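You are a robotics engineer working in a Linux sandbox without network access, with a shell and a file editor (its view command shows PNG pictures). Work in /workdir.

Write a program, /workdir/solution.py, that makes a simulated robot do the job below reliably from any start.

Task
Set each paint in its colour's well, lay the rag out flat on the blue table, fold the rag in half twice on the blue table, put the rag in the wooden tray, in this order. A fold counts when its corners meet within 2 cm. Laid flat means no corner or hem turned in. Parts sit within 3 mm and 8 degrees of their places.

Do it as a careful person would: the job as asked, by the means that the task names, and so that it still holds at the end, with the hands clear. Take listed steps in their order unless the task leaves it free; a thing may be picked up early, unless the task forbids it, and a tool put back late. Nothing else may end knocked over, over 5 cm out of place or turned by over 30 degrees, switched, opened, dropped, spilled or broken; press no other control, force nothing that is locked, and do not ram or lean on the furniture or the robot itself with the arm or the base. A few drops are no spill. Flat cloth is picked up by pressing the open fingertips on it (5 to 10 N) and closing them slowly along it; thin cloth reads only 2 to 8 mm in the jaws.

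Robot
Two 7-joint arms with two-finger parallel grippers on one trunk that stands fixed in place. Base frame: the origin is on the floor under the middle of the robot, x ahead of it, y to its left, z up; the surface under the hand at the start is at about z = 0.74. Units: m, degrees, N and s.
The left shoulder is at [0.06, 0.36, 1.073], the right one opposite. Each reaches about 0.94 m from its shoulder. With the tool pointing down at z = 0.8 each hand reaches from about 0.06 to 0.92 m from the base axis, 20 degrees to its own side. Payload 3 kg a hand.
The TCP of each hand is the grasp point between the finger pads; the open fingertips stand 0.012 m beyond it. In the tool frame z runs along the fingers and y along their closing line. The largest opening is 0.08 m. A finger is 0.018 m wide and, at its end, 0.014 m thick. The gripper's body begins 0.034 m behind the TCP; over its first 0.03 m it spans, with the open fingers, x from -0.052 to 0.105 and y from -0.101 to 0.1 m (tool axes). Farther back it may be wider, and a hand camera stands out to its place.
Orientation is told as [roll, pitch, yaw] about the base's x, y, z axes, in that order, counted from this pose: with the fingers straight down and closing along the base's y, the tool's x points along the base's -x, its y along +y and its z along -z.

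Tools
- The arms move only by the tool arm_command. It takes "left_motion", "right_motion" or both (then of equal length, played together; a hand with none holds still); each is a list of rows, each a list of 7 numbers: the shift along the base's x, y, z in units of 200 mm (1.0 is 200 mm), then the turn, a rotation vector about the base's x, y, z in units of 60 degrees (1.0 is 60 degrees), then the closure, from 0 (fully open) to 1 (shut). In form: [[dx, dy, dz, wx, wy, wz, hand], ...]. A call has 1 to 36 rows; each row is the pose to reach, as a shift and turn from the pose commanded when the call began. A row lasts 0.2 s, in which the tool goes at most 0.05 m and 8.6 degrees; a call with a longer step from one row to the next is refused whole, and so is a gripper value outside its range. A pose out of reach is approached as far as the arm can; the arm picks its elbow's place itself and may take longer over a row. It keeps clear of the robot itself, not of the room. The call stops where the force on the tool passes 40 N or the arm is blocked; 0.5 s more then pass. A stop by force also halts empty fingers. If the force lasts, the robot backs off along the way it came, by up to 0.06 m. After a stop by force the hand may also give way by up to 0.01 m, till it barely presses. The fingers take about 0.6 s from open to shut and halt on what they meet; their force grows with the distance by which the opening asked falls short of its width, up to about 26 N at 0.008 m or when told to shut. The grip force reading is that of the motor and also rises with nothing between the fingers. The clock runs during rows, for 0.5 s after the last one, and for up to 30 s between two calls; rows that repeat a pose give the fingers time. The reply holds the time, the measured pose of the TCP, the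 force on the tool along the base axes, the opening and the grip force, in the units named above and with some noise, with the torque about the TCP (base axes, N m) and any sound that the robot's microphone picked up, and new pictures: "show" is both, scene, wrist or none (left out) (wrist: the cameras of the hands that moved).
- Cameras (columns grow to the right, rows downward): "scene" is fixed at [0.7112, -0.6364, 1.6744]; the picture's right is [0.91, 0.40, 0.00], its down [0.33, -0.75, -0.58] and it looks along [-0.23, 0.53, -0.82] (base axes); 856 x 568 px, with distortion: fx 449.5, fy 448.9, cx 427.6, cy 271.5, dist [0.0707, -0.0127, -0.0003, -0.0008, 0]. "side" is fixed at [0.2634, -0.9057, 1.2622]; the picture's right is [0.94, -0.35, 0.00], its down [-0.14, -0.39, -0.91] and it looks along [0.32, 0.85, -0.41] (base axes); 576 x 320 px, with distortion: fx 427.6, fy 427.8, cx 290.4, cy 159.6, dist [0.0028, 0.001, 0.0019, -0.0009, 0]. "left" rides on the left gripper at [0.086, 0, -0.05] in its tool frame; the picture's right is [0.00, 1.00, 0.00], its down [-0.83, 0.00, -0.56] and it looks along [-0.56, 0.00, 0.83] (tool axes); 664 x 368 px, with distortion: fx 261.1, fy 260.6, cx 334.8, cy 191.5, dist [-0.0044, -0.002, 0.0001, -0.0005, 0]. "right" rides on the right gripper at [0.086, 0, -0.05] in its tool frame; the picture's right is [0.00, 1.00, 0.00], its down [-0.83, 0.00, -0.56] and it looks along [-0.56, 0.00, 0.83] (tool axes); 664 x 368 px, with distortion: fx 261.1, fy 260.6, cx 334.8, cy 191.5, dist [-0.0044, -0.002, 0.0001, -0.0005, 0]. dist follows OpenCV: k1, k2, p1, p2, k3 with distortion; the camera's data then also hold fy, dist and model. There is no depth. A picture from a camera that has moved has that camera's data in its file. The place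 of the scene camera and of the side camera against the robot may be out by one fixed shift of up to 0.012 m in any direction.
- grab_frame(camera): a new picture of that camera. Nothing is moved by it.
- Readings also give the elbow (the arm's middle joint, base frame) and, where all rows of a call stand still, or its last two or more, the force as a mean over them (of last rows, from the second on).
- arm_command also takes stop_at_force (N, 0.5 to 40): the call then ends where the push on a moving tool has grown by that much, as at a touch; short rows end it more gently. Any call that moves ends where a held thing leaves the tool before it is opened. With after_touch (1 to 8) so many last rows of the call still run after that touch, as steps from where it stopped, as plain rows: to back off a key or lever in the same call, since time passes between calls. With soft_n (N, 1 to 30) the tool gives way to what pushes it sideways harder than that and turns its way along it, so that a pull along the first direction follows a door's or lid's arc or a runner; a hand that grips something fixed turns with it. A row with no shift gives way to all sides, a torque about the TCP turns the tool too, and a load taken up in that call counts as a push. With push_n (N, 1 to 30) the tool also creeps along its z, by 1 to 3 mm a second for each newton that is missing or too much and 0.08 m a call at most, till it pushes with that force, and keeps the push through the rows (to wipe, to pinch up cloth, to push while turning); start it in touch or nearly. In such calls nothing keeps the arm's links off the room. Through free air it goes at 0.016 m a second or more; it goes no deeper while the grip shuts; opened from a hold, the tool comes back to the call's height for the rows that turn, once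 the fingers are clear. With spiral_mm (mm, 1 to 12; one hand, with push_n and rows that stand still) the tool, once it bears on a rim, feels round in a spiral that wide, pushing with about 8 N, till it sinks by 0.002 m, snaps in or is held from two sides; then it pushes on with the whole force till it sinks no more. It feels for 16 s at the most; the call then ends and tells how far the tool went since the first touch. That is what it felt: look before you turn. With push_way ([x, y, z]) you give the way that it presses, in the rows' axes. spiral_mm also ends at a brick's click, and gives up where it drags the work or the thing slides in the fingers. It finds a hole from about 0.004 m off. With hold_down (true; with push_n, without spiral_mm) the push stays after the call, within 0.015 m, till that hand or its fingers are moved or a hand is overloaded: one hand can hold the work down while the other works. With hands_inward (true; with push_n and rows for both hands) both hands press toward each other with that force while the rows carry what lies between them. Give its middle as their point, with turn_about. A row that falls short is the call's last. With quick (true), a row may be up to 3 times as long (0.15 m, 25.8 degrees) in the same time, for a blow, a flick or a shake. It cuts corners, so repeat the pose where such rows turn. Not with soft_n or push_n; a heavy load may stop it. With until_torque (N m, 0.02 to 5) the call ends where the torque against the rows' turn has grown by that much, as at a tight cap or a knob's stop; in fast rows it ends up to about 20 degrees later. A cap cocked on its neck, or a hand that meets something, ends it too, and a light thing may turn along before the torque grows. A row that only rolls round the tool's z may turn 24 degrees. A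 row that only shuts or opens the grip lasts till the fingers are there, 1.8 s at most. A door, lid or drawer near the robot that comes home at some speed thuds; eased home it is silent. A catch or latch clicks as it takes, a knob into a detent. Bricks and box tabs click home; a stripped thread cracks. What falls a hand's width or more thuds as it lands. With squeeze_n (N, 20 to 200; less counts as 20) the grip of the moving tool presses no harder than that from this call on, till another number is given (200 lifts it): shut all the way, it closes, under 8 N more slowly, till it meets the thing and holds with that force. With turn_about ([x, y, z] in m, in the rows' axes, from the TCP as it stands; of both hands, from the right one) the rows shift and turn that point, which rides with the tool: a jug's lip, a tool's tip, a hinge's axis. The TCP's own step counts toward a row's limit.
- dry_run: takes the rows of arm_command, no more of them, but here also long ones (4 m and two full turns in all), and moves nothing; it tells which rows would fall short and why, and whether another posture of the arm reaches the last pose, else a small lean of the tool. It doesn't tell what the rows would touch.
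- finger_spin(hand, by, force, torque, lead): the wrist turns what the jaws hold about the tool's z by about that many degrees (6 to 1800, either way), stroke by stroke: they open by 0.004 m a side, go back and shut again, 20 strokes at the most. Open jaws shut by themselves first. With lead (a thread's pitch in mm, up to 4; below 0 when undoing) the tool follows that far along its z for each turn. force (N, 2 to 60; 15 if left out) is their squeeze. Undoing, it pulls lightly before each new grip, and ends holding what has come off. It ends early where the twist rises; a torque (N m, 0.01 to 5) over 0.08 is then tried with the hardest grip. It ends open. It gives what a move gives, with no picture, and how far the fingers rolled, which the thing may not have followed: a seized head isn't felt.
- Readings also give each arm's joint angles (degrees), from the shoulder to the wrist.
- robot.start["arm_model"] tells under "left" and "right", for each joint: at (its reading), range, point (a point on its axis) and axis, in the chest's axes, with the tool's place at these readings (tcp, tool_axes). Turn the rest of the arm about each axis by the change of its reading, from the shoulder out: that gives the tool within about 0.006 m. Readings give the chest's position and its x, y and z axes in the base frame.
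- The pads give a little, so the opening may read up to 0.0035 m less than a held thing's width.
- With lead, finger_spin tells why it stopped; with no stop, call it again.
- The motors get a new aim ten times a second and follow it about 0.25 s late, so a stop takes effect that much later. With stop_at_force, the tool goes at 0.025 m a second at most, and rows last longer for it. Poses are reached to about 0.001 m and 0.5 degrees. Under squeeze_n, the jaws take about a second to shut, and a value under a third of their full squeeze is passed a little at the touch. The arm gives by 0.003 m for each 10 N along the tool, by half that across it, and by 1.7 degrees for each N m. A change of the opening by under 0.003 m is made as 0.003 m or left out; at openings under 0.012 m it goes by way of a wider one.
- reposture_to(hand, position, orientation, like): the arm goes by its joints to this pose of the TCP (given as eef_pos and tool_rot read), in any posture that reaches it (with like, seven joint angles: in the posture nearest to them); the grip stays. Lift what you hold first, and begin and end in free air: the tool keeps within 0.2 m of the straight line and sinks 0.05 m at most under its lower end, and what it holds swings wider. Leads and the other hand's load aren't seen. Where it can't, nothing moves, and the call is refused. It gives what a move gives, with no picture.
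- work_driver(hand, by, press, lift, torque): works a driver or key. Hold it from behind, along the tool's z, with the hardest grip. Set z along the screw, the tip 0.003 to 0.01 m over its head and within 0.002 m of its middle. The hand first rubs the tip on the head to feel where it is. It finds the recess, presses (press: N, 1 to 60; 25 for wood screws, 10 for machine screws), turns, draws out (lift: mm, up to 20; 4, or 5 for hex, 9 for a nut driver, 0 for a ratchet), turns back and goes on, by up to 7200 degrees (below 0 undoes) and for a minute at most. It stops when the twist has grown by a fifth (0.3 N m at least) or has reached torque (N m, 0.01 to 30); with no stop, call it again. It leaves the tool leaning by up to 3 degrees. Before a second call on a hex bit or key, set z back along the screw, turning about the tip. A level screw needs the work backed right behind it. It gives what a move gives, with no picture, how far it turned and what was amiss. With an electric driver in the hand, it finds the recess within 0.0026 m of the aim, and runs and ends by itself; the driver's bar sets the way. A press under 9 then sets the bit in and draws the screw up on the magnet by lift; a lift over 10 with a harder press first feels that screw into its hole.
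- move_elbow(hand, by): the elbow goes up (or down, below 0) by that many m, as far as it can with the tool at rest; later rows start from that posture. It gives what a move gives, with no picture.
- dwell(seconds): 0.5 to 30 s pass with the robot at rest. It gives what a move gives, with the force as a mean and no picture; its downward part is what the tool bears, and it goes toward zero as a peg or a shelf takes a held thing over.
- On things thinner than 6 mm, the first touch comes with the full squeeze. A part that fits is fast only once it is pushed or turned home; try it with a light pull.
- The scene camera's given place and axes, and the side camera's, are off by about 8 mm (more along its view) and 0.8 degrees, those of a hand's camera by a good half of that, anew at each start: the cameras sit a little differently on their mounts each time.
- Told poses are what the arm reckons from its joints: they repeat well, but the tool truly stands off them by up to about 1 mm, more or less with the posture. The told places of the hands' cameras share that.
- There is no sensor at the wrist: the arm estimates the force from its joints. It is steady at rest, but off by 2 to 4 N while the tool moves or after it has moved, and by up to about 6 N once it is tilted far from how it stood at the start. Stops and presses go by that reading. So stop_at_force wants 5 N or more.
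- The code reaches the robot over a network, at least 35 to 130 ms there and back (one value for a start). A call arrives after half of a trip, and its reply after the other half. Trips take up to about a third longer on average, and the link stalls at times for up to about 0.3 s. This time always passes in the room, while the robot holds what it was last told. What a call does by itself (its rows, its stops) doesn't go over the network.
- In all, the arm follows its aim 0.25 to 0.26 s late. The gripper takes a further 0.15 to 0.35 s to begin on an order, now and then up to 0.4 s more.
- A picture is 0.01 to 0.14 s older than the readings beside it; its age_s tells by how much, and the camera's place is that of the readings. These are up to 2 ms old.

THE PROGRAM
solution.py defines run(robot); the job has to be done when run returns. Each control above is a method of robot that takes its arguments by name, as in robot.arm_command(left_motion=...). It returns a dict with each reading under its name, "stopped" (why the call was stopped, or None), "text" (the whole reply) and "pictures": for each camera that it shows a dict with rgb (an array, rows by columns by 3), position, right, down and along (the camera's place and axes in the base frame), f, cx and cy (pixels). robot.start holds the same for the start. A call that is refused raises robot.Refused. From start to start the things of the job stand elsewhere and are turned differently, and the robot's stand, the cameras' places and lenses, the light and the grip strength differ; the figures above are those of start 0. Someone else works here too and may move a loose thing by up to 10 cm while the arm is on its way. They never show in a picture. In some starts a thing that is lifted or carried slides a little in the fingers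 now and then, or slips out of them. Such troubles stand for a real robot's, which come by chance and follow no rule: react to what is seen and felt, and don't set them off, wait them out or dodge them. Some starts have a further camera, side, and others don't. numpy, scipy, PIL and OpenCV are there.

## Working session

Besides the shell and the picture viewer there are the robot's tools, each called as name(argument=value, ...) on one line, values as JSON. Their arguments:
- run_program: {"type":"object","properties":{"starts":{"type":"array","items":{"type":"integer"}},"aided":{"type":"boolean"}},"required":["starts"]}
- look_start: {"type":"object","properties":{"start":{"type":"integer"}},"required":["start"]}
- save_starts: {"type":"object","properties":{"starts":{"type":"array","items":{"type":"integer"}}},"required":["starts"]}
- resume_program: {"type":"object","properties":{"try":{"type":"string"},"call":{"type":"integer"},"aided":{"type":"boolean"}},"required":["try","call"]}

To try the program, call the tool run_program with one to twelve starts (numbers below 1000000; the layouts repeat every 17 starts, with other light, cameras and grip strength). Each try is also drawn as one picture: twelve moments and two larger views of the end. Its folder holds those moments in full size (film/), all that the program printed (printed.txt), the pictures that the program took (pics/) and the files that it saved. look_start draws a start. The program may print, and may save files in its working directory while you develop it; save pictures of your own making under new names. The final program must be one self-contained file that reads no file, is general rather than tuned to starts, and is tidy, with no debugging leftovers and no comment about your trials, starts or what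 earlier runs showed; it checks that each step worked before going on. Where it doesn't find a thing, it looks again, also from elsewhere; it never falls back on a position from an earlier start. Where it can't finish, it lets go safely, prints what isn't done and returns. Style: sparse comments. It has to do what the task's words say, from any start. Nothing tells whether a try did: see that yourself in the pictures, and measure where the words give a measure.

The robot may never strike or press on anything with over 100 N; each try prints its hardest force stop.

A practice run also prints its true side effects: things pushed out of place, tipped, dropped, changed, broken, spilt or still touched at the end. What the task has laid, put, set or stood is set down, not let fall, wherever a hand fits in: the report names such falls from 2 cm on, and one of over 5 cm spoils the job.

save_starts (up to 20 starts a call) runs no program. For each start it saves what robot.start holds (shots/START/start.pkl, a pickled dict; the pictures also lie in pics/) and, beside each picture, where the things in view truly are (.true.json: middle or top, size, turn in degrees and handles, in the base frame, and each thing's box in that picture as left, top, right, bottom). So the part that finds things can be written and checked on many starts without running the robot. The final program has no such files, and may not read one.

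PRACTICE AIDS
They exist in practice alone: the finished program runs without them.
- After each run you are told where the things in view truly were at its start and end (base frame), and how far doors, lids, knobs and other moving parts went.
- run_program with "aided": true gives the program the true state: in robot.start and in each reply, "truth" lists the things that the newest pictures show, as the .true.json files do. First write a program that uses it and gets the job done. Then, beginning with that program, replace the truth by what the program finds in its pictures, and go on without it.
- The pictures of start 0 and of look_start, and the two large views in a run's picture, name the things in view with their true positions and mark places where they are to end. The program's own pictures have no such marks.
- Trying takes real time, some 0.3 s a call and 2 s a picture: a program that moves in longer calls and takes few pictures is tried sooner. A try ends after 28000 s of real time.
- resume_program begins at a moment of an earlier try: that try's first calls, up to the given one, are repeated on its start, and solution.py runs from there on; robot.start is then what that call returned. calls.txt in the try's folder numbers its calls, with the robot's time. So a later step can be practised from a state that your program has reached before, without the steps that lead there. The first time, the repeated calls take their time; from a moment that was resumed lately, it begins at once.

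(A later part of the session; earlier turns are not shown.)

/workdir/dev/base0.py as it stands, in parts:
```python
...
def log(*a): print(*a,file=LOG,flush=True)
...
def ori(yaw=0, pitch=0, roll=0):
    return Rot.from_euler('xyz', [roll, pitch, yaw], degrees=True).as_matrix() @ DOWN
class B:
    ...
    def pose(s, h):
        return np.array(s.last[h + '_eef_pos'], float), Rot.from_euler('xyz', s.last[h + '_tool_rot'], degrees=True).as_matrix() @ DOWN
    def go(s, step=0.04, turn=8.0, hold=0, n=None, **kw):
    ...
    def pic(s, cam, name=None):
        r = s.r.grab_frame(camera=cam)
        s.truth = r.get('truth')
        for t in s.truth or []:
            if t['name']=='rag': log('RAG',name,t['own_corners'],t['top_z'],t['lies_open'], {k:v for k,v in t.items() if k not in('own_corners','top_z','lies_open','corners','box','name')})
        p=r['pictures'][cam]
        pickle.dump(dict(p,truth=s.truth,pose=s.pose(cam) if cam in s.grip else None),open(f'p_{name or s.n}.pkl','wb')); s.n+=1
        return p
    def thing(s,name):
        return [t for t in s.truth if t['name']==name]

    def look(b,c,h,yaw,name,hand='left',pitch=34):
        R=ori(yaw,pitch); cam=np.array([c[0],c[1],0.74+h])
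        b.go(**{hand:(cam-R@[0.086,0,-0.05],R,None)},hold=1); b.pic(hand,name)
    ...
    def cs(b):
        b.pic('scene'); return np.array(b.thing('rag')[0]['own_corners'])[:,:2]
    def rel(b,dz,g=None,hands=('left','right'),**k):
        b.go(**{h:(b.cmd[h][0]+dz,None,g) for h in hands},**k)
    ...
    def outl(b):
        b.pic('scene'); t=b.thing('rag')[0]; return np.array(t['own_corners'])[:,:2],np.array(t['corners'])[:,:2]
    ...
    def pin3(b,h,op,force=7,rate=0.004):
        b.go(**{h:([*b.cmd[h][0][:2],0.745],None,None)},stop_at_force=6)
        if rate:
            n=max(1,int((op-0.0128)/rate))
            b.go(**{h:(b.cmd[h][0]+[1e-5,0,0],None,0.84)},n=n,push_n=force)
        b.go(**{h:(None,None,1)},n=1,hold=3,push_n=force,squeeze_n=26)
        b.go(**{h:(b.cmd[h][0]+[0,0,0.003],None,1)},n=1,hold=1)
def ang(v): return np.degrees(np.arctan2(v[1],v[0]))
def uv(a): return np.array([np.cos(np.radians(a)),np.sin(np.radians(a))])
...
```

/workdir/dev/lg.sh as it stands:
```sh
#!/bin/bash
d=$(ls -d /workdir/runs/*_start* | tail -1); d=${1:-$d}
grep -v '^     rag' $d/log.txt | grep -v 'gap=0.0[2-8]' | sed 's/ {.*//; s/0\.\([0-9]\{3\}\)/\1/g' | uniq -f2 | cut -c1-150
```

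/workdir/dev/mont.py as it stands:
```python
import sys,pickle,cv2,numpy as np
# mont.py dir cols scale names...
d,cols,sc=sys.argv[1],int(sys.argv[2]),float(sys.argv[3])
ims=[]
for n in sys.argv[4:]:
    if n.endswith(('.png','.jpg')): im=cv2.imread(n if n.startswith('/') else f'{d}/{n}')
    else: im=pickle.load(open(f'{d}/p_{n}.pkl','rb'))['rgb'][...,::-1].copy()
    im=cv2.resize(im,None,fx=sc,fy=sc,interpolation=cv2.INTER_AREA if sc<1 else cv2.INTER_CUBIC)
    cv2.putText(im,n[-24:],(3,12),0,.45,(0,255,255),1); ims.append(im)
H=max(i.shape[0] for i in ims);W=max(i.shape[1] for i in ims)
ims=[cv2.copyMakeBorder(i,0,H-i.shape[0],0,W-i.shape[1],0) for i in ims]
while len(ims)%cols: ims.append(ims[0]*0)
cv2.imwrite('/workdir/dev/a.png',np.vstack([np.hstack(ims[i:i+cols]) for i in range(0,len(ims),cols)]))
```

View /workdir/dev/a.png

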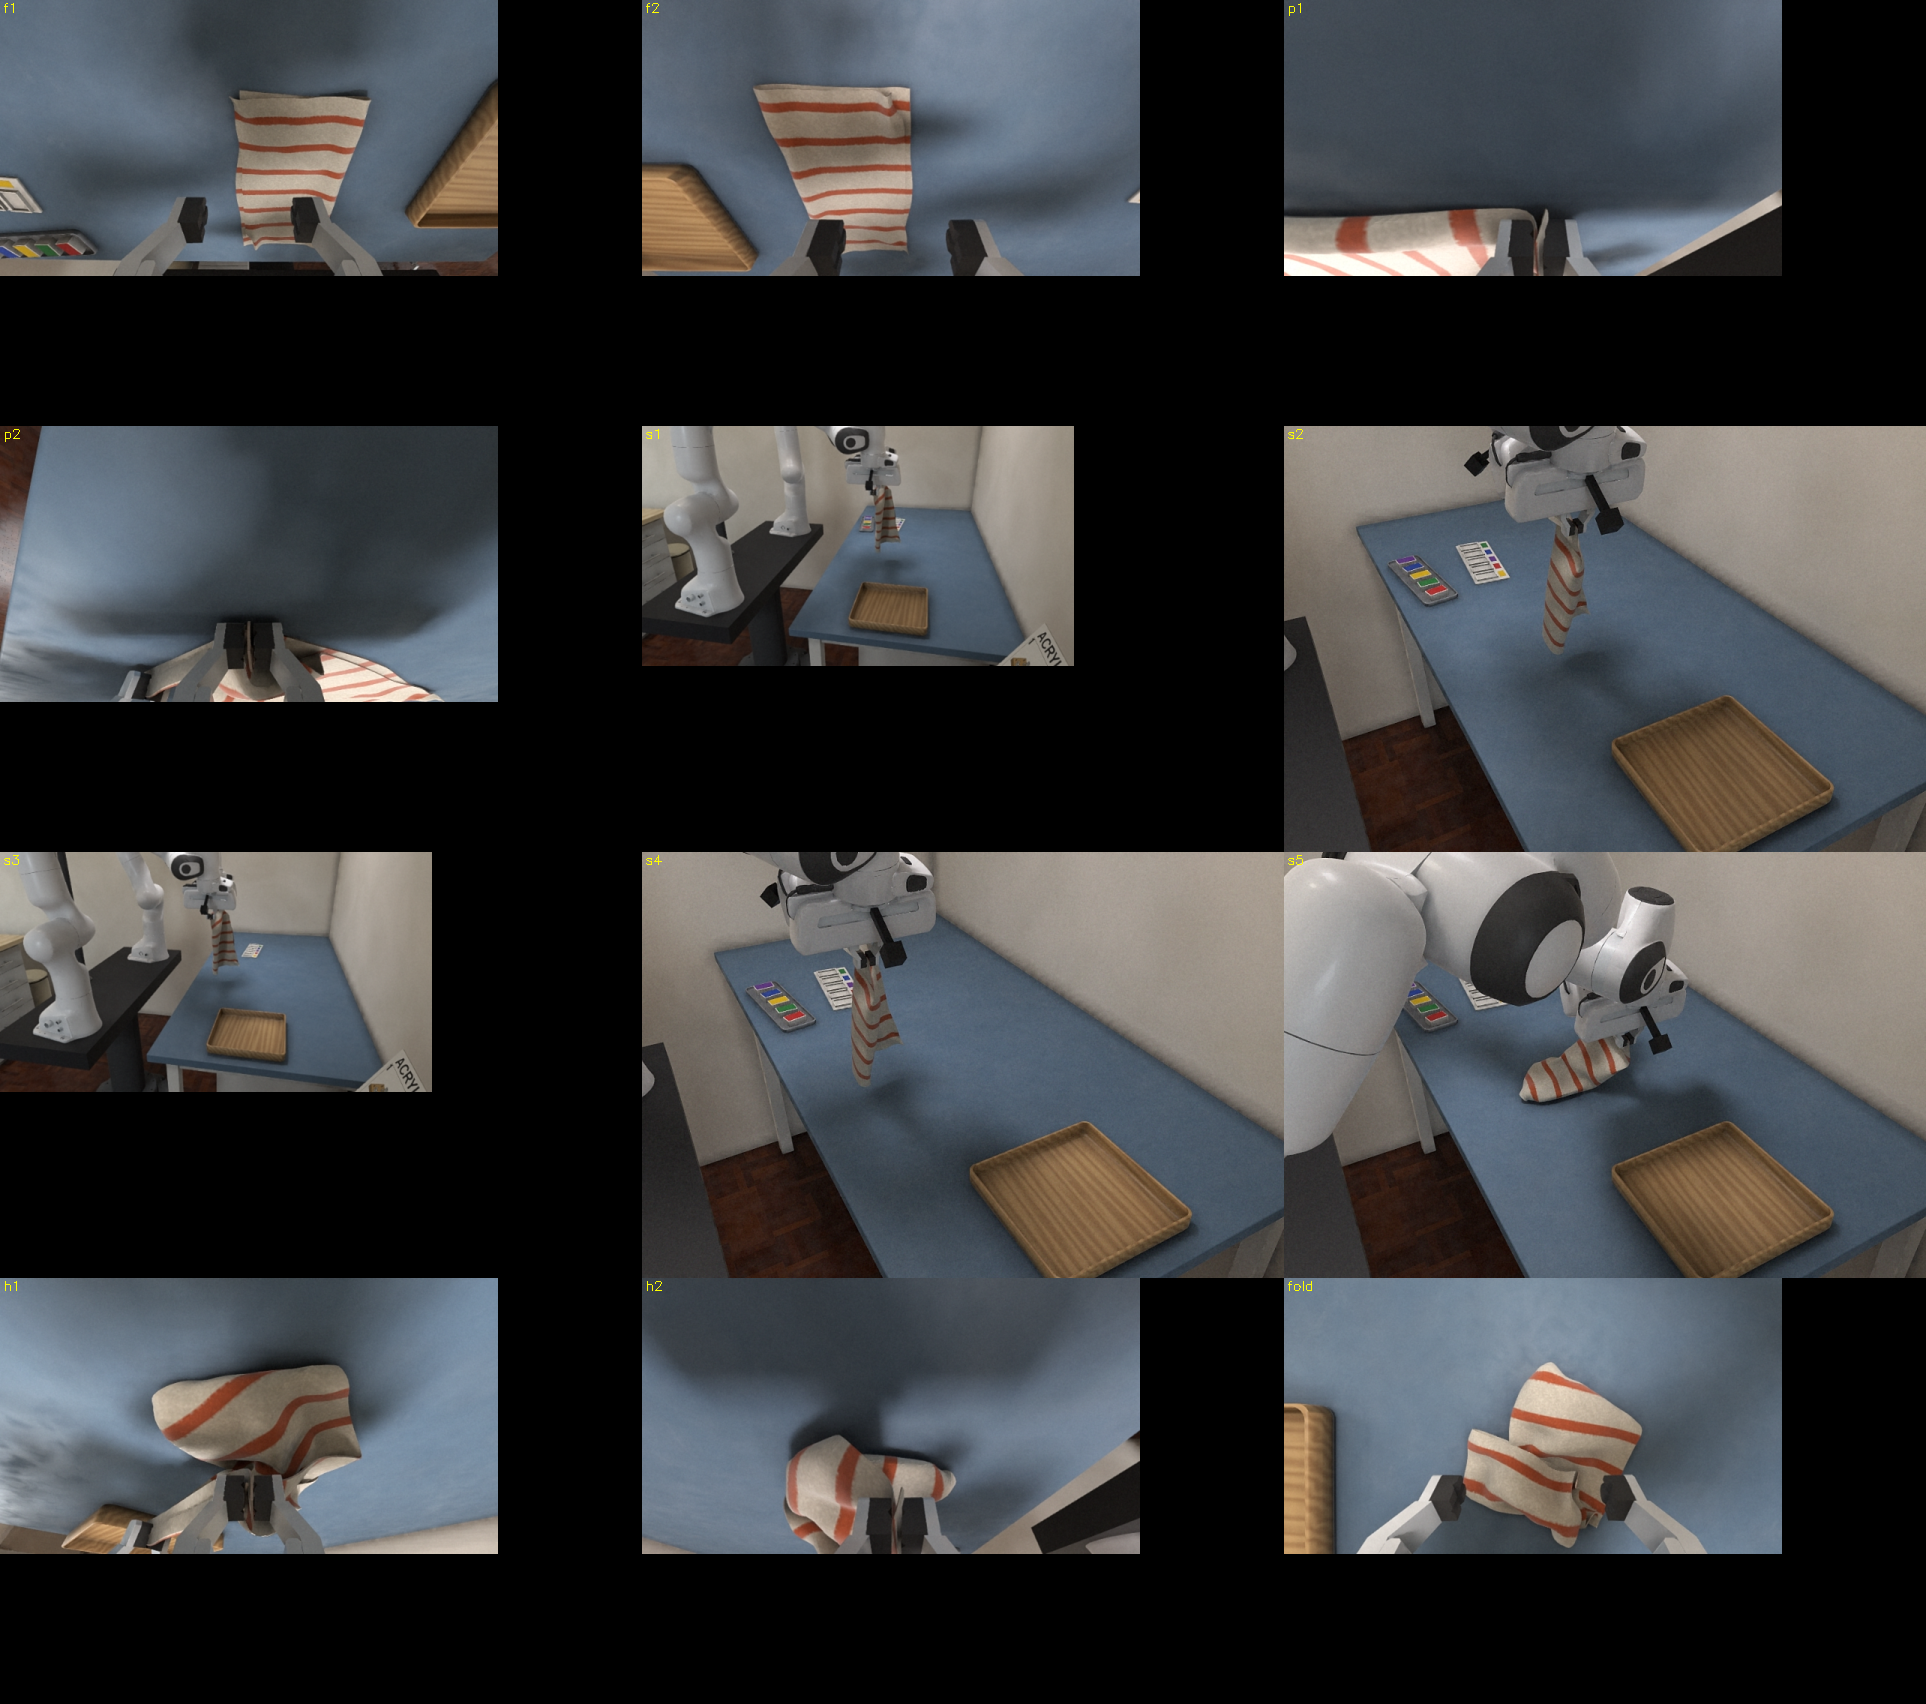

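```bash
cd /workdir; grep -n "" runs/015_start10/calls.txt | sed -n 104,130p | cut -c1-80; grep -n 't=19[0-9]\|t=18' runs/015_start10/log.txt | cut -c1-120
```

```text
104:104 184.4 s arm_command
105:105 184.5 s grab_frame
106:106 184.6 s grab_frame
107:107 184.7 s grab_frame
108:108 186.9 s arm_command
109:109 191.9 s arm_command
110:110 193.2 s arm_command
111:111 195.2 s arm_command
112:112 196.2 s arm_command
113:113 196.2 s grab_frame
114:114 197.7 s arm_command
115:115 204.3 s arm_command
116:116 210.5 s arm_command
117:117 211.4 s arm_command
118:118 211.5 s grab_frame
119:119 214.5 s arm_command
120:120 214.6 s grab_frame
121:121 214.7 s grab_frame
122:122 215.9 s arm_command
123:123 216.6 s arm_command
124:124 218.6 s arm_command
125:125 218.7 s grab_frame
126:126 218.8 s grab_frame
127:127 223.0 s arm_command
128:128 223.0 s grab_frame
129:129 225.6 s arm_command
130:130 225.7 s grab_frame
46:l t=180.2 7s [0.7296 0.0852 0.7575] F=[-0.1, -1.5, 1.3] gap=0.0026 gf=19.9 
47:r t=180.2 7s [0.4466 0.081  0.7574] F=[0.7, 0.3, -0.2] gap=0.0029 gf=6.7 
49:l t=181.9 5s [0.7296 0.0851 0.7576] F=[-0.1, -1.8, 1.4] gap=0.0477 gf=0.1 
50:r t=181.9 5s [0.4466 0.0809 0.7565] F=[0.2, 0.1, 1.2] gap=0.048 gf=0.1 
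52:l t=183.3 2s [0.7297 0.0851 0.8176] F=[0.5, -0.7, 0.3] gap=0.0477 gf=0.1 
53:r t=183.3 2s [0.4469 0.0804 0.8166] F=[1.8, 0.5, -0.8] gap=0.048 gf=0.0 
55:l t=184.4 1s [0.7293 0.0846 0.8977] F=[0.0, 0.5, 0.4] gap=0.0477 gf=0.0 
56:r t=184.4 1s [0.4465 0.0805 0.8971] F=[0.7, 1.0, -0.4] gap=0.048 gf=0.1 
62:l t=186.9 2s [0.5995 0.2508 0.9475] F=[1.3, -0.1, 0.3] gap=0.0758 gf=0.1 
63:r t=186.9 2s [ 0.4494 -0.2014  0.9468] F=[0.2, 0.6, -1.6] gap=0.0451 gf=0.1 
65:l t=191.9 5s [0.4429 0.0737 0.7658] F=[1.2, -0.1, 0.6] gap=0.0758 gf=0.1 
66:r t=191.9 5s [ 0.4422 -0.0483  0.7645] F=[1.5, 0.4, -0.1] gap=0.0451 gf=0.0 
68:r t=193.2 3s [ 0.4432 -0.048   0.7559] F=[2.4, 0.4, 0.5] gap=0.0451 gf=0.1 stopped in row 1 
70:r t=195.2 7s [ 0.4433 -0.0479  0.7558] F=[-1.0, -0.7, 6.2] gap=0.0038 gf=20.0 
72:r t=196.2 4s [ 0.4429 -0.0478  0.7561] F=[0.7, 0.1, 0.5] gap=0.0038 gf=19.7 
75:l t=197.7 5s [0.443  0.0741 0.7537] F=[0.3, -0.2, 1.8] gap=0.0758 gf=0.1 stopped in row 1 
```

```bash
cd /workdir; cat > dev/e13.py <<'E'
def run(robot):
    b=B(robot)
    L,Rr=b.cmd['left'][0].copy(),b.cmd['right'][0].copy()
    b.go(left=(None,None,1),n=1,hold=2,squeeze_n=40)
    def rep(n):
        b.pic('side',n); b.pic('scene',n+'s'); c=np.array(b.thing('rag')[0]['own_corners']); p=b.pose('left')[0]
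        log('REP',n,np.round((c[[0,3]]-p)*1000).tolist(),b.last['left_contact_force'],b.last['left_grasp_force'])
    rep('a0')
    b.go(left=(L-[0,0.004,0],None,1),hold=3); rep('a1')
    for n,R in dict(a2=ori(-65,-12),a3=ori(-90,-12),a4=ori(-90,0),a5=ori(-115,-12),a6=ori(-135,-12),a7=ori(-90,-12,20),a8=ori(-90,-12,-20)).items():
        b.go(left=(None,R,1),hold=4); rep(n)
E
cat dev/base0.py dev/e13.py > solution.py
```

```text
(no output)
```

resume_program(try="015_start10", call=121, aided=true)

```text
start 10: the program ran to its end; ended at 235 s after 27 calls; force stops 0; side effects: cloth tray was pushed out of place; paint cloth is still touched; picture: runs/016_start10/film.png
truly, at the start (base frame, m): enamel palette middle [0.577, 0.557, 0.745], turned 84.0 degrees; paint pan middle [0.419, 0.531, 0.751], turned -83.0 degrees; paint pan middle [0.43, 0.439, 0.751], turned -78.0 degrees; paint pan middle [0.408, 0.623, 0.751], turned -88.0 degrees; paint pan middle [0.414, 0.577, 0.751], turned -78.0 degrees; paint pan middle [0.425, 0.485, 0.751], turned -88.0 degrees; rag middle [0.567, 0.244, 0.75], its own corners [[0.426, 0.344, 0.741], [0.429, 0.17, 0.744], [0.714, 0.123, 0.741], [0.704, 0.335, 0.741]], 59% lying open; blue table top [0.695, 0.24, 0.74], turned 90.0 degrees; cloth tray top [0.636, -0.047, 0.745], turned -86.0 degrees; wooden tray middle [0.636, -0.047, 0.755], turned -86.0 degrees; grey paint tray middle [0.419, 0.531, 0.745], turned -83.0 degrees
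truly, at the end (base frame, m): enamel palette middle [0.577, 0.557, 0.745], turned 84.0 degrees; paint pan middle [0.419, 0.531, 0.751], turned -83.0 degrees; paint pan middle [0.43, 0.439, 0.751], turned -78.0 degrees; paint pan middle [0.408, 0.623, 0.751], turned -88.0 degrees; paint pan middle [0.414, 0.577, 0.751], turned -78.0 degrees; paint pan middle [0.425, 0.485, 0.751], turned -88.0 degrees; rag middle [0.547, 0.028, 0.954], its own corners [[0.607, 0.023, 0.809], [0.54, 0.077, 1.07], [0.544, 0.077, 1.077], [0.596, 0.047, 0.815]], 8% lying open; blue table top [0.695, 0.24, 0.74], turned 90.0 degrees; cloth tray top [0.644, -0.302, 0.745], turned -90.0 degrees; wooden tray middle [0.644, -0.302, 0.755], turned -90.0 degrees
```

```bash
cd /workdir; grep 'REP\|TEXT' runs/016_start10/log.txt|cut -c1-200; cat > dev/crop.py <<'E'
import sys,pickle,cv2,numpy as np
# crop.py dir cols scale x0,y0,x1,y1 names...
d,cols,sc=sys.argv[1],int(sys.argv[2]),float(sys.argv[3]); x0,y0,x1,y1=map(int,sys.argv[4].split(','))
ims=[]
for n in sys.argv[5:]:
    im=pickle.load(open(f'{d}/p_{n}.pkl','rb'))['rgb'][y0:y1,x0:x1,::-1].copy()
    im=cv2.resize(im,None,fx=sc,fy=sc,interpolation=cv2.INTER_CUBIC); cv2.putText(im,n,(3,12),0,.45,(0,255,255),1); ims.append(im)
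while len(ims)%cols: ims.append(ims[0]*0)
cv2.imwrite('/workdir/dev/a.png',np.vstack([np.hstack(ims[i:i+cols]) for i in range(0,len(ims),cols)]))
E
python3 dev/crop.py runs/016_start10 9 1.6 260,30,380,200 a0 a1 a2 a3 a4 a5 a6 a7 a8; cp dev/a.png dev/b.png;  python3 dev/crop.py runs/016_start10 9 1.2 300,90,460,330 a{0..8}s; python3 -c "
import cv2,numpy as np;cv2.imwrite('dev/a.png',np.vstack([cv2.imread('dev/b.png'),cv2.imread('dev/a.png')]))"
```

```text
REP a0 [[109.0, 9.0, -253.0], [91.0, 23.0, -252.0]] [0.3, -4.2, 1.3] 4.4
REP a1 [[107.0, -6.0, -254.0], [92.0, 17.0, -253.0]] [0.5, -1.3, 0.8] 4.8
REP a2 [[94.0, -35.0, -257.0], [88.0, -3.0, -254.0]] [1.0, -1.8, 1.5] 5.0
REP a3 [[63.0, -59.0, -260.0], [81.0, -16.0, -253.0]] [0.4, -1.2, 0.3] 4.4
REP a4 [[59.0, -47.0, -269.0], [61.0, -8.0, -264.0]] [0.6, -3.1, 0.7] 4.6
REP a5 [[46.0, -65.0, -258.0], [64.0, -31.0, -250.0]] [0.0, -1.3, 1.5] 4.6
REP a6 [[48.0, -60.0, -250.0], [48.0, -29.0, -247.0]] [1.1, -5.0, 2.7] 19.9
REP a7 [[65.0, -64.0, -260.0], [67.0, -29.0, -256.0]] [1.4, 0.7, 1.0] 19.7
REP a8 [[63.0, -47.0, -268.0], [52.0, -24.0, -262.0]] [-0.9, -1.4, 1.0] 19.9
```

View /workdir/dev/a.png

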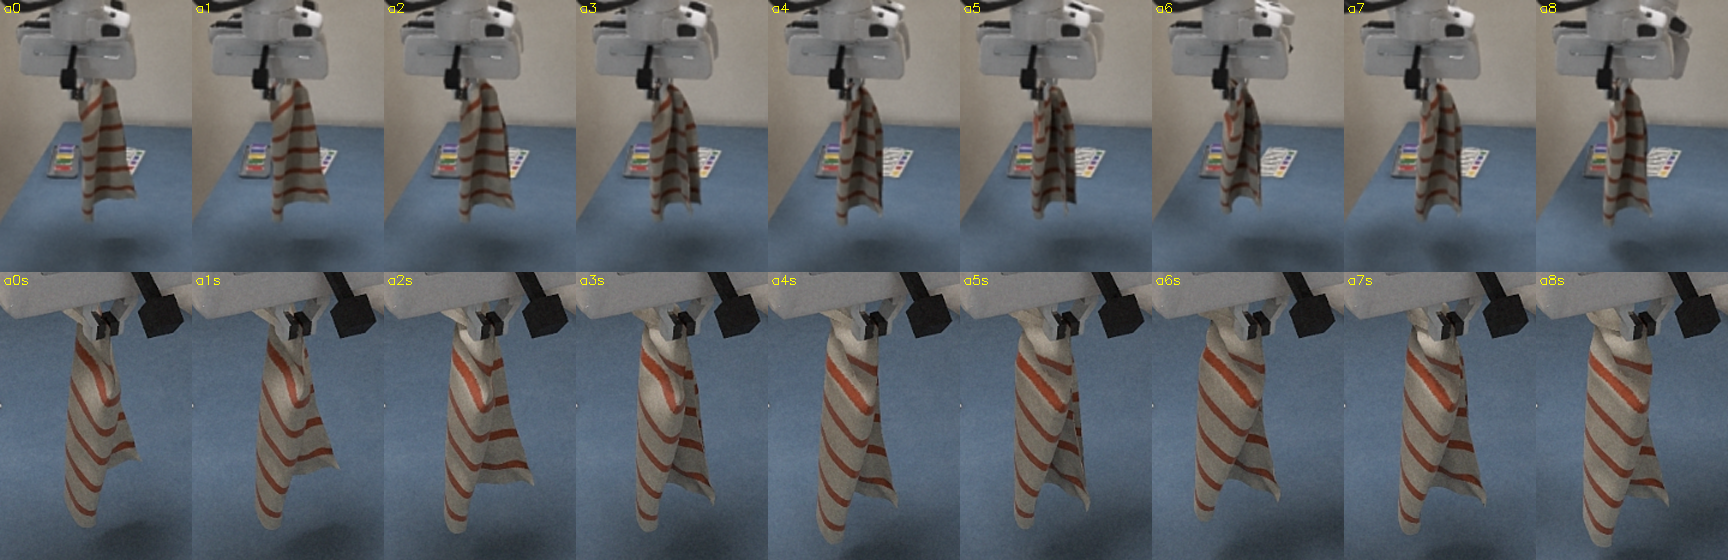

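```bash
cd /workdir; cat > dev/e14.py <<'E'
def run(robot):
    b=B(robot); c,o=b.outl()
    L0,R0=b.cmd['left'][0].copy(),b.cmd['right'][0].copy()
    S=(c[0]+c[3])/2; F=o[np.argmin(np.linalg.norm(o-(S-[0,.15]),axis=1))]; log('S,F',S,F)
    L1=np.array([*(S+[-0.02,-0.014]),0.764]); R1=np.array([*(F+[-0.015,0.013]),0.764])
    def arc(ts):
        P=lambda a,c,t:a+(c-a)*(1-np.cos(np.pi*t))/2+[0,0,0.105*np.sin(np.pi*t)]
        b.go(left=[(P(L0,L1,t),ori(-45-45*min(1,2*t),-12),1) for t in ts],right=[(P(R0,R1,t),ori(90,-12),1) for t in ts],step=0.02,hold=1)
    arc([.15,.3,.5]); b.pic('side','s1');b.pic('left','a1');b.pic('right','a2')
    arc([.65,.8]); b.pic('side','s2');b.pic('left','b1');b.pic('right','b2')
    arc([.9,1]); b.pic('side','s3');b.pic('left','c1');b.pic('right','c2')
    b.go(left=(None,None,0.5),right=(None,None,0.5),n=1,hold=1);b.pic('left','d1');b.pic('right','d2')
    b.rel([0,0,.06],step=0.02);b.pic('left','e1');b.pic('right','e2')
    b.go(right=([0.5,-0.25,1.0],None,0),left=([0.5,0.25,1.0],None,0))
    b.look([0.64,0.05],0.2,-30,'fold')
E
cat dev/base0.py dev/e14.py > solution.py
```

```text
(no output)
```

resume_program(try="015_start10", call=118, aided=true)

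```text
start 10: the program ran to its end; ended at 228 s after 22 calls; force stops 0; side effects: cloth tray was pushed out of place; picture: runs/017_start10/film.png
truly, at the start (base frame, m): enamel palette middle [0.577, 0.557, 0.745], turned 84.0 degrees; paint pan middle [0.419, 0.531, 0.751], turned -83.0 degrees; paint pan middle [0.43, 0.439, 0.751], turned -78.0 degrees; paint pan middle [0.408, 0.623, 0.751], turned -88.0 degrees; paint pan middle [0.414, 0.577, 0.751], turned -78.0 degrees; paint pan middle [0.425, 0.485, 0.751], turned -88.0 degrees; rag middle [0.567, 0.244, 0.75], its own corners [[0.426, 0.344, 0.741], [0.429, 0.17, 0.744], [0.714, 0.123, 0.741], [0.704, 0.335, 0.741]], 59% lying open; blue table top [0.695, 0.24, 0.74], turned 90.0 degrees; cloth tray top [0.636, -0.047, 0.745], turned -86.0 degrees; wooden tray middle [0.636, -0.047, 0.755], turned -86.0 degrees; grey paint tray middle [0.419, 0.531, 0.745], turned -83.0 degrees
truly, at the end (base frame, m): enamel palette middle [0.577, 0.557, 0.745], turned 84.0 degrees; paint pan middle [0.419, 0.531, 0.751], turned -83.0 degrees; paint pan middle [0.43, 0.439, 0.751], turned -78.0 degrees; paint pan middle [0.408, 0.623, 0.751], turned -88.0 degrees; paint pan middle [0.414, 0.577, 0.751], turned -78.0 degrees; paint pan middle [0.425, 0.485, 0.751], turned -88.0 degrees; rag middle [0.677, 0.031, 0.749], its own corners [[0.714, 0.117, 0.749], [0.788, 0.081, 0.756], [0.776, 0.093, 0.746], [0.719, 0.103, 0.742]], 26% lying open; blue table top [0.695, 0.24, 0.74], turned 90.0 degrees; cloth tray top [0.644, -0.302, 0.745], turned -90.0 degrees; wooden tray middle [0.644, -0.302, 0.755], turned -90.0 degrees
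```

```bash
cd /workdir; dev/lg.sh; python3 dev/mont.py runs/017_start10 3 0.85 s1 a1 a2 s2 b1 b2 s3 c1 c2 fold e1 e2
```

```text
RAG None [[714, 115, 752], [436, 077, 748], [435, 0.08, 0.76], [719, 104, 742]] 768 0.46
S,F [7165 1095] [ 727 -041]
l t=214.6 17s [5704 0849 8637] F=[0.7, -3.4, 1.4] gap=0051 gf=4.7 
r t=214.6 17s [ 5776 -0385  865 ] F=[0.7, 2.3, -1.4] gap=0038 gf=20.1 
RAG s1 [[715, 115, 751], [569, 092, 854], [0.57, 0.09, 863], [719, 104, 742]] 876 0.26
l t=217.0 9s [6727 0939 825 ] F=[0.5, -3.7, 1.7] gap=0051 gf=4.4 
r t=217.0 9s [ 6857 -0306  8237] F=[-0.1, 3.2, -0.6] gap=0038 gf=20.2 
RAG s2 [[715, 115, 751], [671, 0.1, 815], [673, 098, 823], [719, 104, 742]] 838 0.2
l t=218.8 6s [6962 0966 765 ] F=[1.1, -2.4, 2.7] gap=0048 gf=4.1 
r t=218.8 6s [ 7124 -0287  7656] F=[0.4, 2.9, 2.5] gap=0042 gf=20.1 
RAG s3 [[713, 115, 749], [695, 103, 755], [697, 099, 762], [719, 103, 741]] 779 0.19
RAG d1 [[714, 117, 749], [788, 079, 755], [727, 095, 798], [719, 103, 742]] 799 0.25
RAG e1 [[714, 117, 749], [788, 081, 756], [776, 093, 746], [719, 103, 742]] 784 0.26
```

View /workdir/dev/a.png

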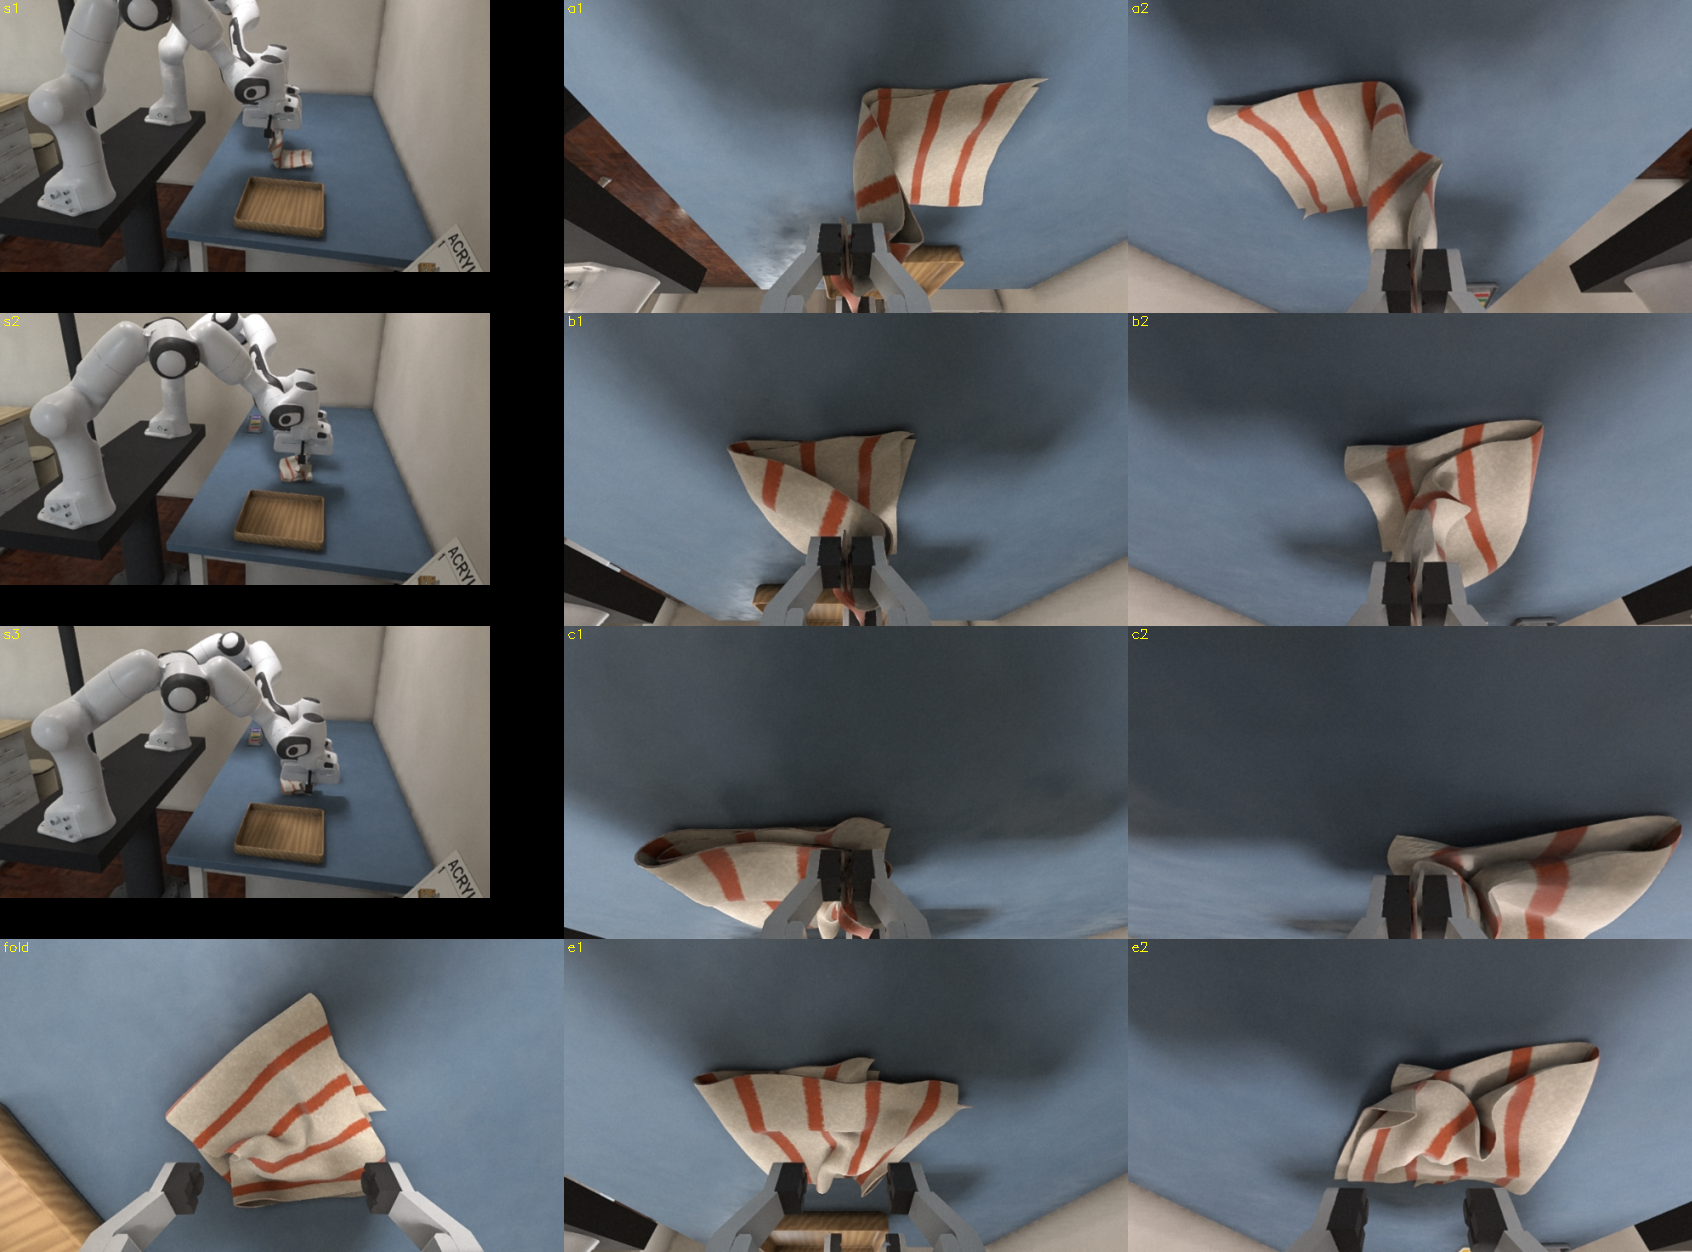

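```bash
cd /workdir; python3 - <<'E'
s=open('dev/base0.py').read()
s=s.replace("def ang(v)","""    def watch(b,h,cam,at):
        d=np.array(at,float)-cam; R=ori(ang(d),34-np.degrees(np.arctan2(np.linalg.norm(d[:2]),-d[2])))
        b.go(**{h:(np.array(cam)-R@[0.086,0,-0.05],R,0)},hold=1)
def ang(v)""")
open('dev/base0.py','w').write(s)
E
cat > dev/e15.py <<'E'
def run(robot):
    b=B(robot); c,o=b.outl()
    S=(c[1]+c[2])/2; L=S+[0.014,-0.014]; RL=ori(-45)
    b.go(right=([0.45,-0.25,0.95],ori(90),0),left=([0.6,0.2,0.95],ori(-120),0.05))
    b.watch('right',np.array([0.58,-0.27,0.93]),[0.58,0.02,0.78])
    b.go(left=([*L,0.85],RL,0.05))
    b.go(left=([*L,0.768],RL,0.05),hold=1)
    b.pin3('left',0.076,rate=0); b.pic('left','p1'); b.pic('right','p2')
    c=b.cs(); S=(c[0]+c[3])/2
    L0=b.cmd['left'][0].copy(); L1=np.array([*(S+[-0.05,0]),0.785])
    P=lambda t:L0+(L1-L0)*(1-np.cos(np.pi*t))/2+[0,0,0.13*np.sin(np.pi*t)]
    for i,ts in enumerate([[.1,.2,.3],[.4,.5],[.6,.7],[.8,.9,1]]):
        b.go(left=[(P(t),ori(-45+60*t,50*t),1) for t in ts],step=0.02,hold=1); b.pic('right',f'a{i}')
    b.pic('left','c1')
    b.go(left=(None,None,0.5),n=1,hold=1);b.pic('right','d')
    b.rel([0,0,.08],hands=['left'],step=0.02);b.pic('right','e')
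    b.look([0.64,0.05],0.2,-30,'fold')
E
cat dev/base0.py dev/e15.py > solution.py
```

```text
(no output)
```

resume_program(try="015_start10", call=107, aided=true)

```text
start 10: the program ran to its end; ended at 214 s after 26 calls; force stops 0; side effects: cloth tray was pushed out of place; picture: runs/018_start10/film.png
truly, at the start (base frame, m): enamel palette middle [0.577, 0.557, 0.745], turned 84.0 degrees; paint pan middle [0.419, 0.531, 0.751], turned -83.0 degrees; paint pan middle [0.43, 0.439, 0.751], turned -78.0 degrees; paint pan middle [0.408, 0.623, 0.751], turned -88.0 degrees; paint pan middle [0.414, 0.577, 0.751], turned -78.0 degrees; paint pan middle [0.425, 0.485, 0.751], turned -88.0 degrees; rag middle [0.567, 0.244, 0.75], its own corners [[0.426, 0.344, 0.741], [0.429, 0.17, 0.744], [0.714, 0.123, 0.741], [0.704, 0.335, 0.741]], 59% lying open; blue table top [0.695, 0.24, 0.74], turned 90.0 degrees; cloth tray top [0.636, -0.047, 0.745], turned -86.0 degrees; wooden tray middle [0.636, -0.047, 0.755], turned -86.0 degrees; grey paint tray middle [0.419, 0.531, 0.745], turned -83.0 degrees
truly, at the end (base frame, m): enamel palette middle [0.577, 0.557, 0.745], turned 84.0 degrees; paint pan middle [0.419, 0.531, 0.751], turned -83.0 degrees; paint pan middle [0.43, 0.439, 0.751], turned -78.0 degrees; paint pan middle [0.408, 0.623, 0.751], turned -88.0 degrees; paint pan middle [0.414, 0.577, 0.751], turned -78.0 degrees; paint pan middle [0.425, 0.485, 0.751], turned -88.0 degrees; rag middle [0.665, 0.069, 0.75], its own corners [[0.721, 0.118, 0.748], [0.651, 0.118, 0.763], [0.629, 0.095, 0.76], [0.723, 0.108, 0.741]], 22% lying open; blue table top [0.695, 0.24, 0.74], turned 90.0 degrees; cloth tray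 top [0.644, -0.302, 0.745], turned -90.0 degrees; wooden tray middle [0.644, -0.302, 0.755], turned -90.0 degrees
```

```bash
cd /workdir; dev/lg.sh; python3 dev/mont.py runs/018_start10 3 0.85 p1 p2 a0 a1 a2 a3 d e fold
```

```text
RAG None [[742, 108, 752], [432, 078, 744], [427, 097, 747], [745, 097, 742]] 0.76 0.51
l t=199.3 15s [4445 0737 7535] F=[0.5, -0.1, 7.2] gap=0038 gf=19.8 
l t=200.2 4s [4437 0734 754 ] F=[-0.5, -0.7, 0.6] gap=0038 gf=19.9 
RAG p1 [[715, 121, 752], [443, 077, 755], [425, 095, 761], [0.72, 0.11, 742]] 779 0.46
RAG None [[715, 121, 752], [443, 077, 755], [426, 095, 761], [0.72, 0.11, 742]] 779 0.46
l t=203.1 10s [4898 0821 8651] F=[-1.7, -1.9, -1.4] gap=0038 gf=19.7 
RAG a0 [[718, 119, 752], [488, 085, 867], [467, 095, 878], [722, 108, 742]] 884 0.35
l t=204.7 6s [5547 0949 8975] F=[0.1, -1.7, 0.4] gap=0038 gf=19.3 
RAG a1 [[719, 119, 752], [552, 097, 0.9], [532, 103, 915], [723, 108, 743]] 915 0.27
l t=206.4 7s [621  1066 8813] F=[-2.4, -2.0, 0.5] gap=0038 gf=19.7 
RAG a2 [[719, 119, 752], [618, 108, 884], [601, 109, 903], [723, 108, 742]] 903 0.21
l t=208.4 10s [6667 1154 7825] F=[-1.2, -2.6, 2.6] gap=0038 gf=20.1 
RAG a3 [[721, 118, 749], [664, 116, 786], [649, 115, 807], [723, 108, 741]] 807 0.22
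RAG c1 [[721, 118, 749], [664, 116, 786], [649, 115, 806], [723, 108, 741]] 806 0.22
RAG d [[721, 118, 748], [651, 118, 763], [629, 095, 759], [723, 108, 741]] 0.78 0.22
RAG e [[721, 118, 748], [651, 118, 763], [629, 095, 0.76], [723, 108, 741]] 0.78 0.22
```

View /workdir/dev/a.png

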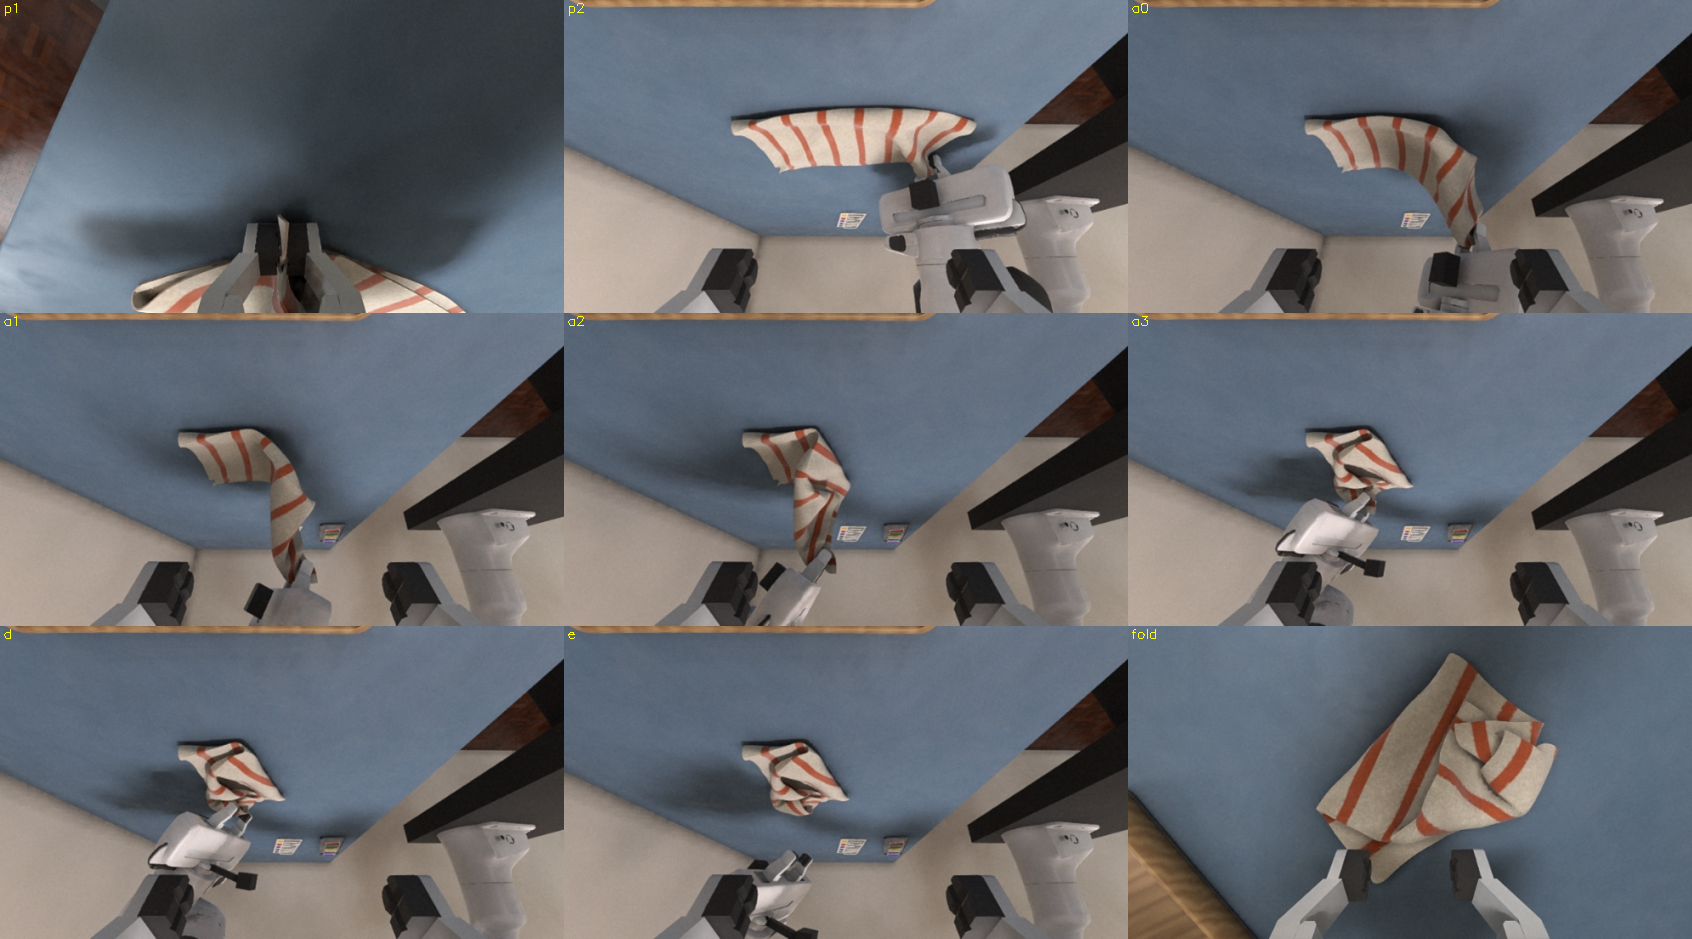

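```bash
cd /workdir; ls runs/010_start10/*.pkl runs/011_start10/*.pkl | xargs -n1 basename | tr '\n' ' '; dev/lg.sh runs/010_start10 | tail -32; cat dev/e7.py | head -30
```

```text
p_0.pkl p_a1.pkl p_a2.pkl p_a3.pkl p_b1.pkl p_b2.pkl p_b3.pkl p_0.pkl p_4.pkl p_a1.pkl p_a2.pkl p_a3.pkl p_b1.pkl p_b2.pkl p_b3.pkl RAG None [[439, 193, 768], [446, -115, 743], [434, -119, 749], [436, 198, 746]] 768 0.51
r t=188.9 6s [ 4587 -0833  7549] F=[1.8, -0.1, 7.3] gap=0122 gf=1.1 
r t=195.0 22s [ 4586 -0837  7549] F=[1.2, -1.7, 6.2] gap=0038 gf=2.9 
RAG a1 [[411, 181, 749], [435, -097, 748], [433, -115, 745], [433, 193, 742]] 758 0.51
r t=197.1 9s [ 4577 -0841  7922] F=[-0.4, 0.9, -1.4] gap=0038 gf=2.3 
RAG a2 [[411, 0.18, 748], [433, -094, 771], [431, -124, 746], [433, 193, 742]] 794 0.51
   TEXT ['left hand out of reach, approached as far as the arm can: row 1 (row 1: the arm would meet the other arm; short by 015 m and 0.0 degrees)']
   TEXT ["left hand out of reach, approached as far as the arm can: row 1 (row 1: the arm would meet the robot's body; short by 0.0 m and 0.0 degrees)
l t=204.6 6s [4541 0.18   7574] F=[-0.6, -1.0, 1.0] gap=0.0 gf=13.7 
   TEXT ["left hand out of reach, approached as far as the arm can: row 2 (row 2: the arm would meet the robot's body; short by 0.0 m and 0.0 degrees)
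RAG b1 [[0.41, 0.18, 747], [433, -094, 771], [431, -124, 746], [433, 193, 742]] 794 0.51
l t=206.7 7s [4537 1802 7976] F=[-0.4, 0.1, -0.3] gap=0.0 gf=13.8 
RAG b2 [[0.41, 0.18, 747], [433, -094, 771], [431, -124, 746], [433, 193, 742]] 794 0.51
l t=208.2 6s [4545 1802 7766] F=[0.1, -2.4, 0.7] gap=0.0 gf=13.4 
r t=208.2 6s [ 4578 -0841  7656] F=[0.2, -0.2, -0.6] gap=0038 gf=1.8 
   TEXT ['left hand out of reach, approached as far as the arm can: row 3 (row 3: the arm would meet the other arm; short by 006 m and 0.0 degrees)']
RAG a3 [[0.41, 0.18, 747], [438, -103, 745], [0.43, -124, 746], [433, 193, 742]] 769 0.51
def run(robot):
    b=B(robot); c=b.cs()
    L=c[3]+[-0.018,-0.012]; Rr=c[2]+[-0.018,0.012]
    b.go(left=([*L,0.88],ori(-90),0.5),right=([*Rr,0.88],ori(90),0.5))
    b.pinch({'left':(L,ori(-90)),'right':(Rr,ori(90))},op=0.044)
    b.pic('left','g1');b.pic('right','g2')
    w=np.linalg.norm(L-Rr); y=0.03
    def path(P,w,**k): b.go(left=[([x,y+w/2,z],None,None) for x,z in P],right=[([x,y-w/2,z],None,None) for x,z in P],**k)
    path([(0.62,0.85),(0.5,1.0),(0.38,1.08)],w-0.005,hold=5)
    path([(0.38,1.08)],w,hold=3)
    b.pic('left','h1');b.pic('side','h2')
    path([(0.38,1.05),(0.47,0.94),(0.60,0.82),(0.67,0.775),(0.70,0.758)],w,step=0.025,hold=2)
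    b.pic('left','l1')
    b.go(left=(None,None,0.4),right=(None,None,0.4),n=1,hold=1)
    b.pic('left','l2');b.pic('right','l3')
    b.rel([0,0,.08],step=0.02);b.pic('left','l4');b.pic('right','l5')
    b.go(right=([0.45,-0.3,1.0],None,0),left=([0.45,0.25,1.0],None,0))
    b.look([0.56,0.05],0.33,0,'flat')
    c=b.cs()
    L=(c[0]+c[3])/2;Rr=(c[1]+c[2])/2;d=(L-Rr)/np.linalg.norm(L-Rr); L=L-d*0.014;Rr=Rr+d*0.014
    yaw=np.degrees(np.arctan2(d[1],d[0]))-90; RL,RR=ori(yaw-90),ori(yaw+90)
    b.go(left=([*L,0.88],RL,0.5),right=([*Rr,0.88],RR,0.5))
    b.pinch({'left':(L,RL),'right':(Rr,RR)},op=0.044)
    b.pic('left','fa');b.pic('right','fb')
    def path(P,**k): b.go(left=[([L[0]+s,L[1],z],None,None) for s,z in P],right=[([Rr[0]+s,Rr[1],z],None,None) for s,z in P],**k)
    path([(0,0.92)],step=0.02,hold=3);b.pic('left','fc');b.pic('right','fd')
    path([(-0.1,0.92),(-0.06,0.885),(0.0,0.825),(0.05,0.775),(0.07,0.759)],step=0.02,hold=2)
    b.go(left=(None,None,0.5),right=(None,None,0.5),n=1,hold=1)
    b.rel([0,0,.08],step=0.02)
    b.go(right=([0.45,-0.3,1.0],None,0),left=([0.45,0.25,1.0],None,0))
```

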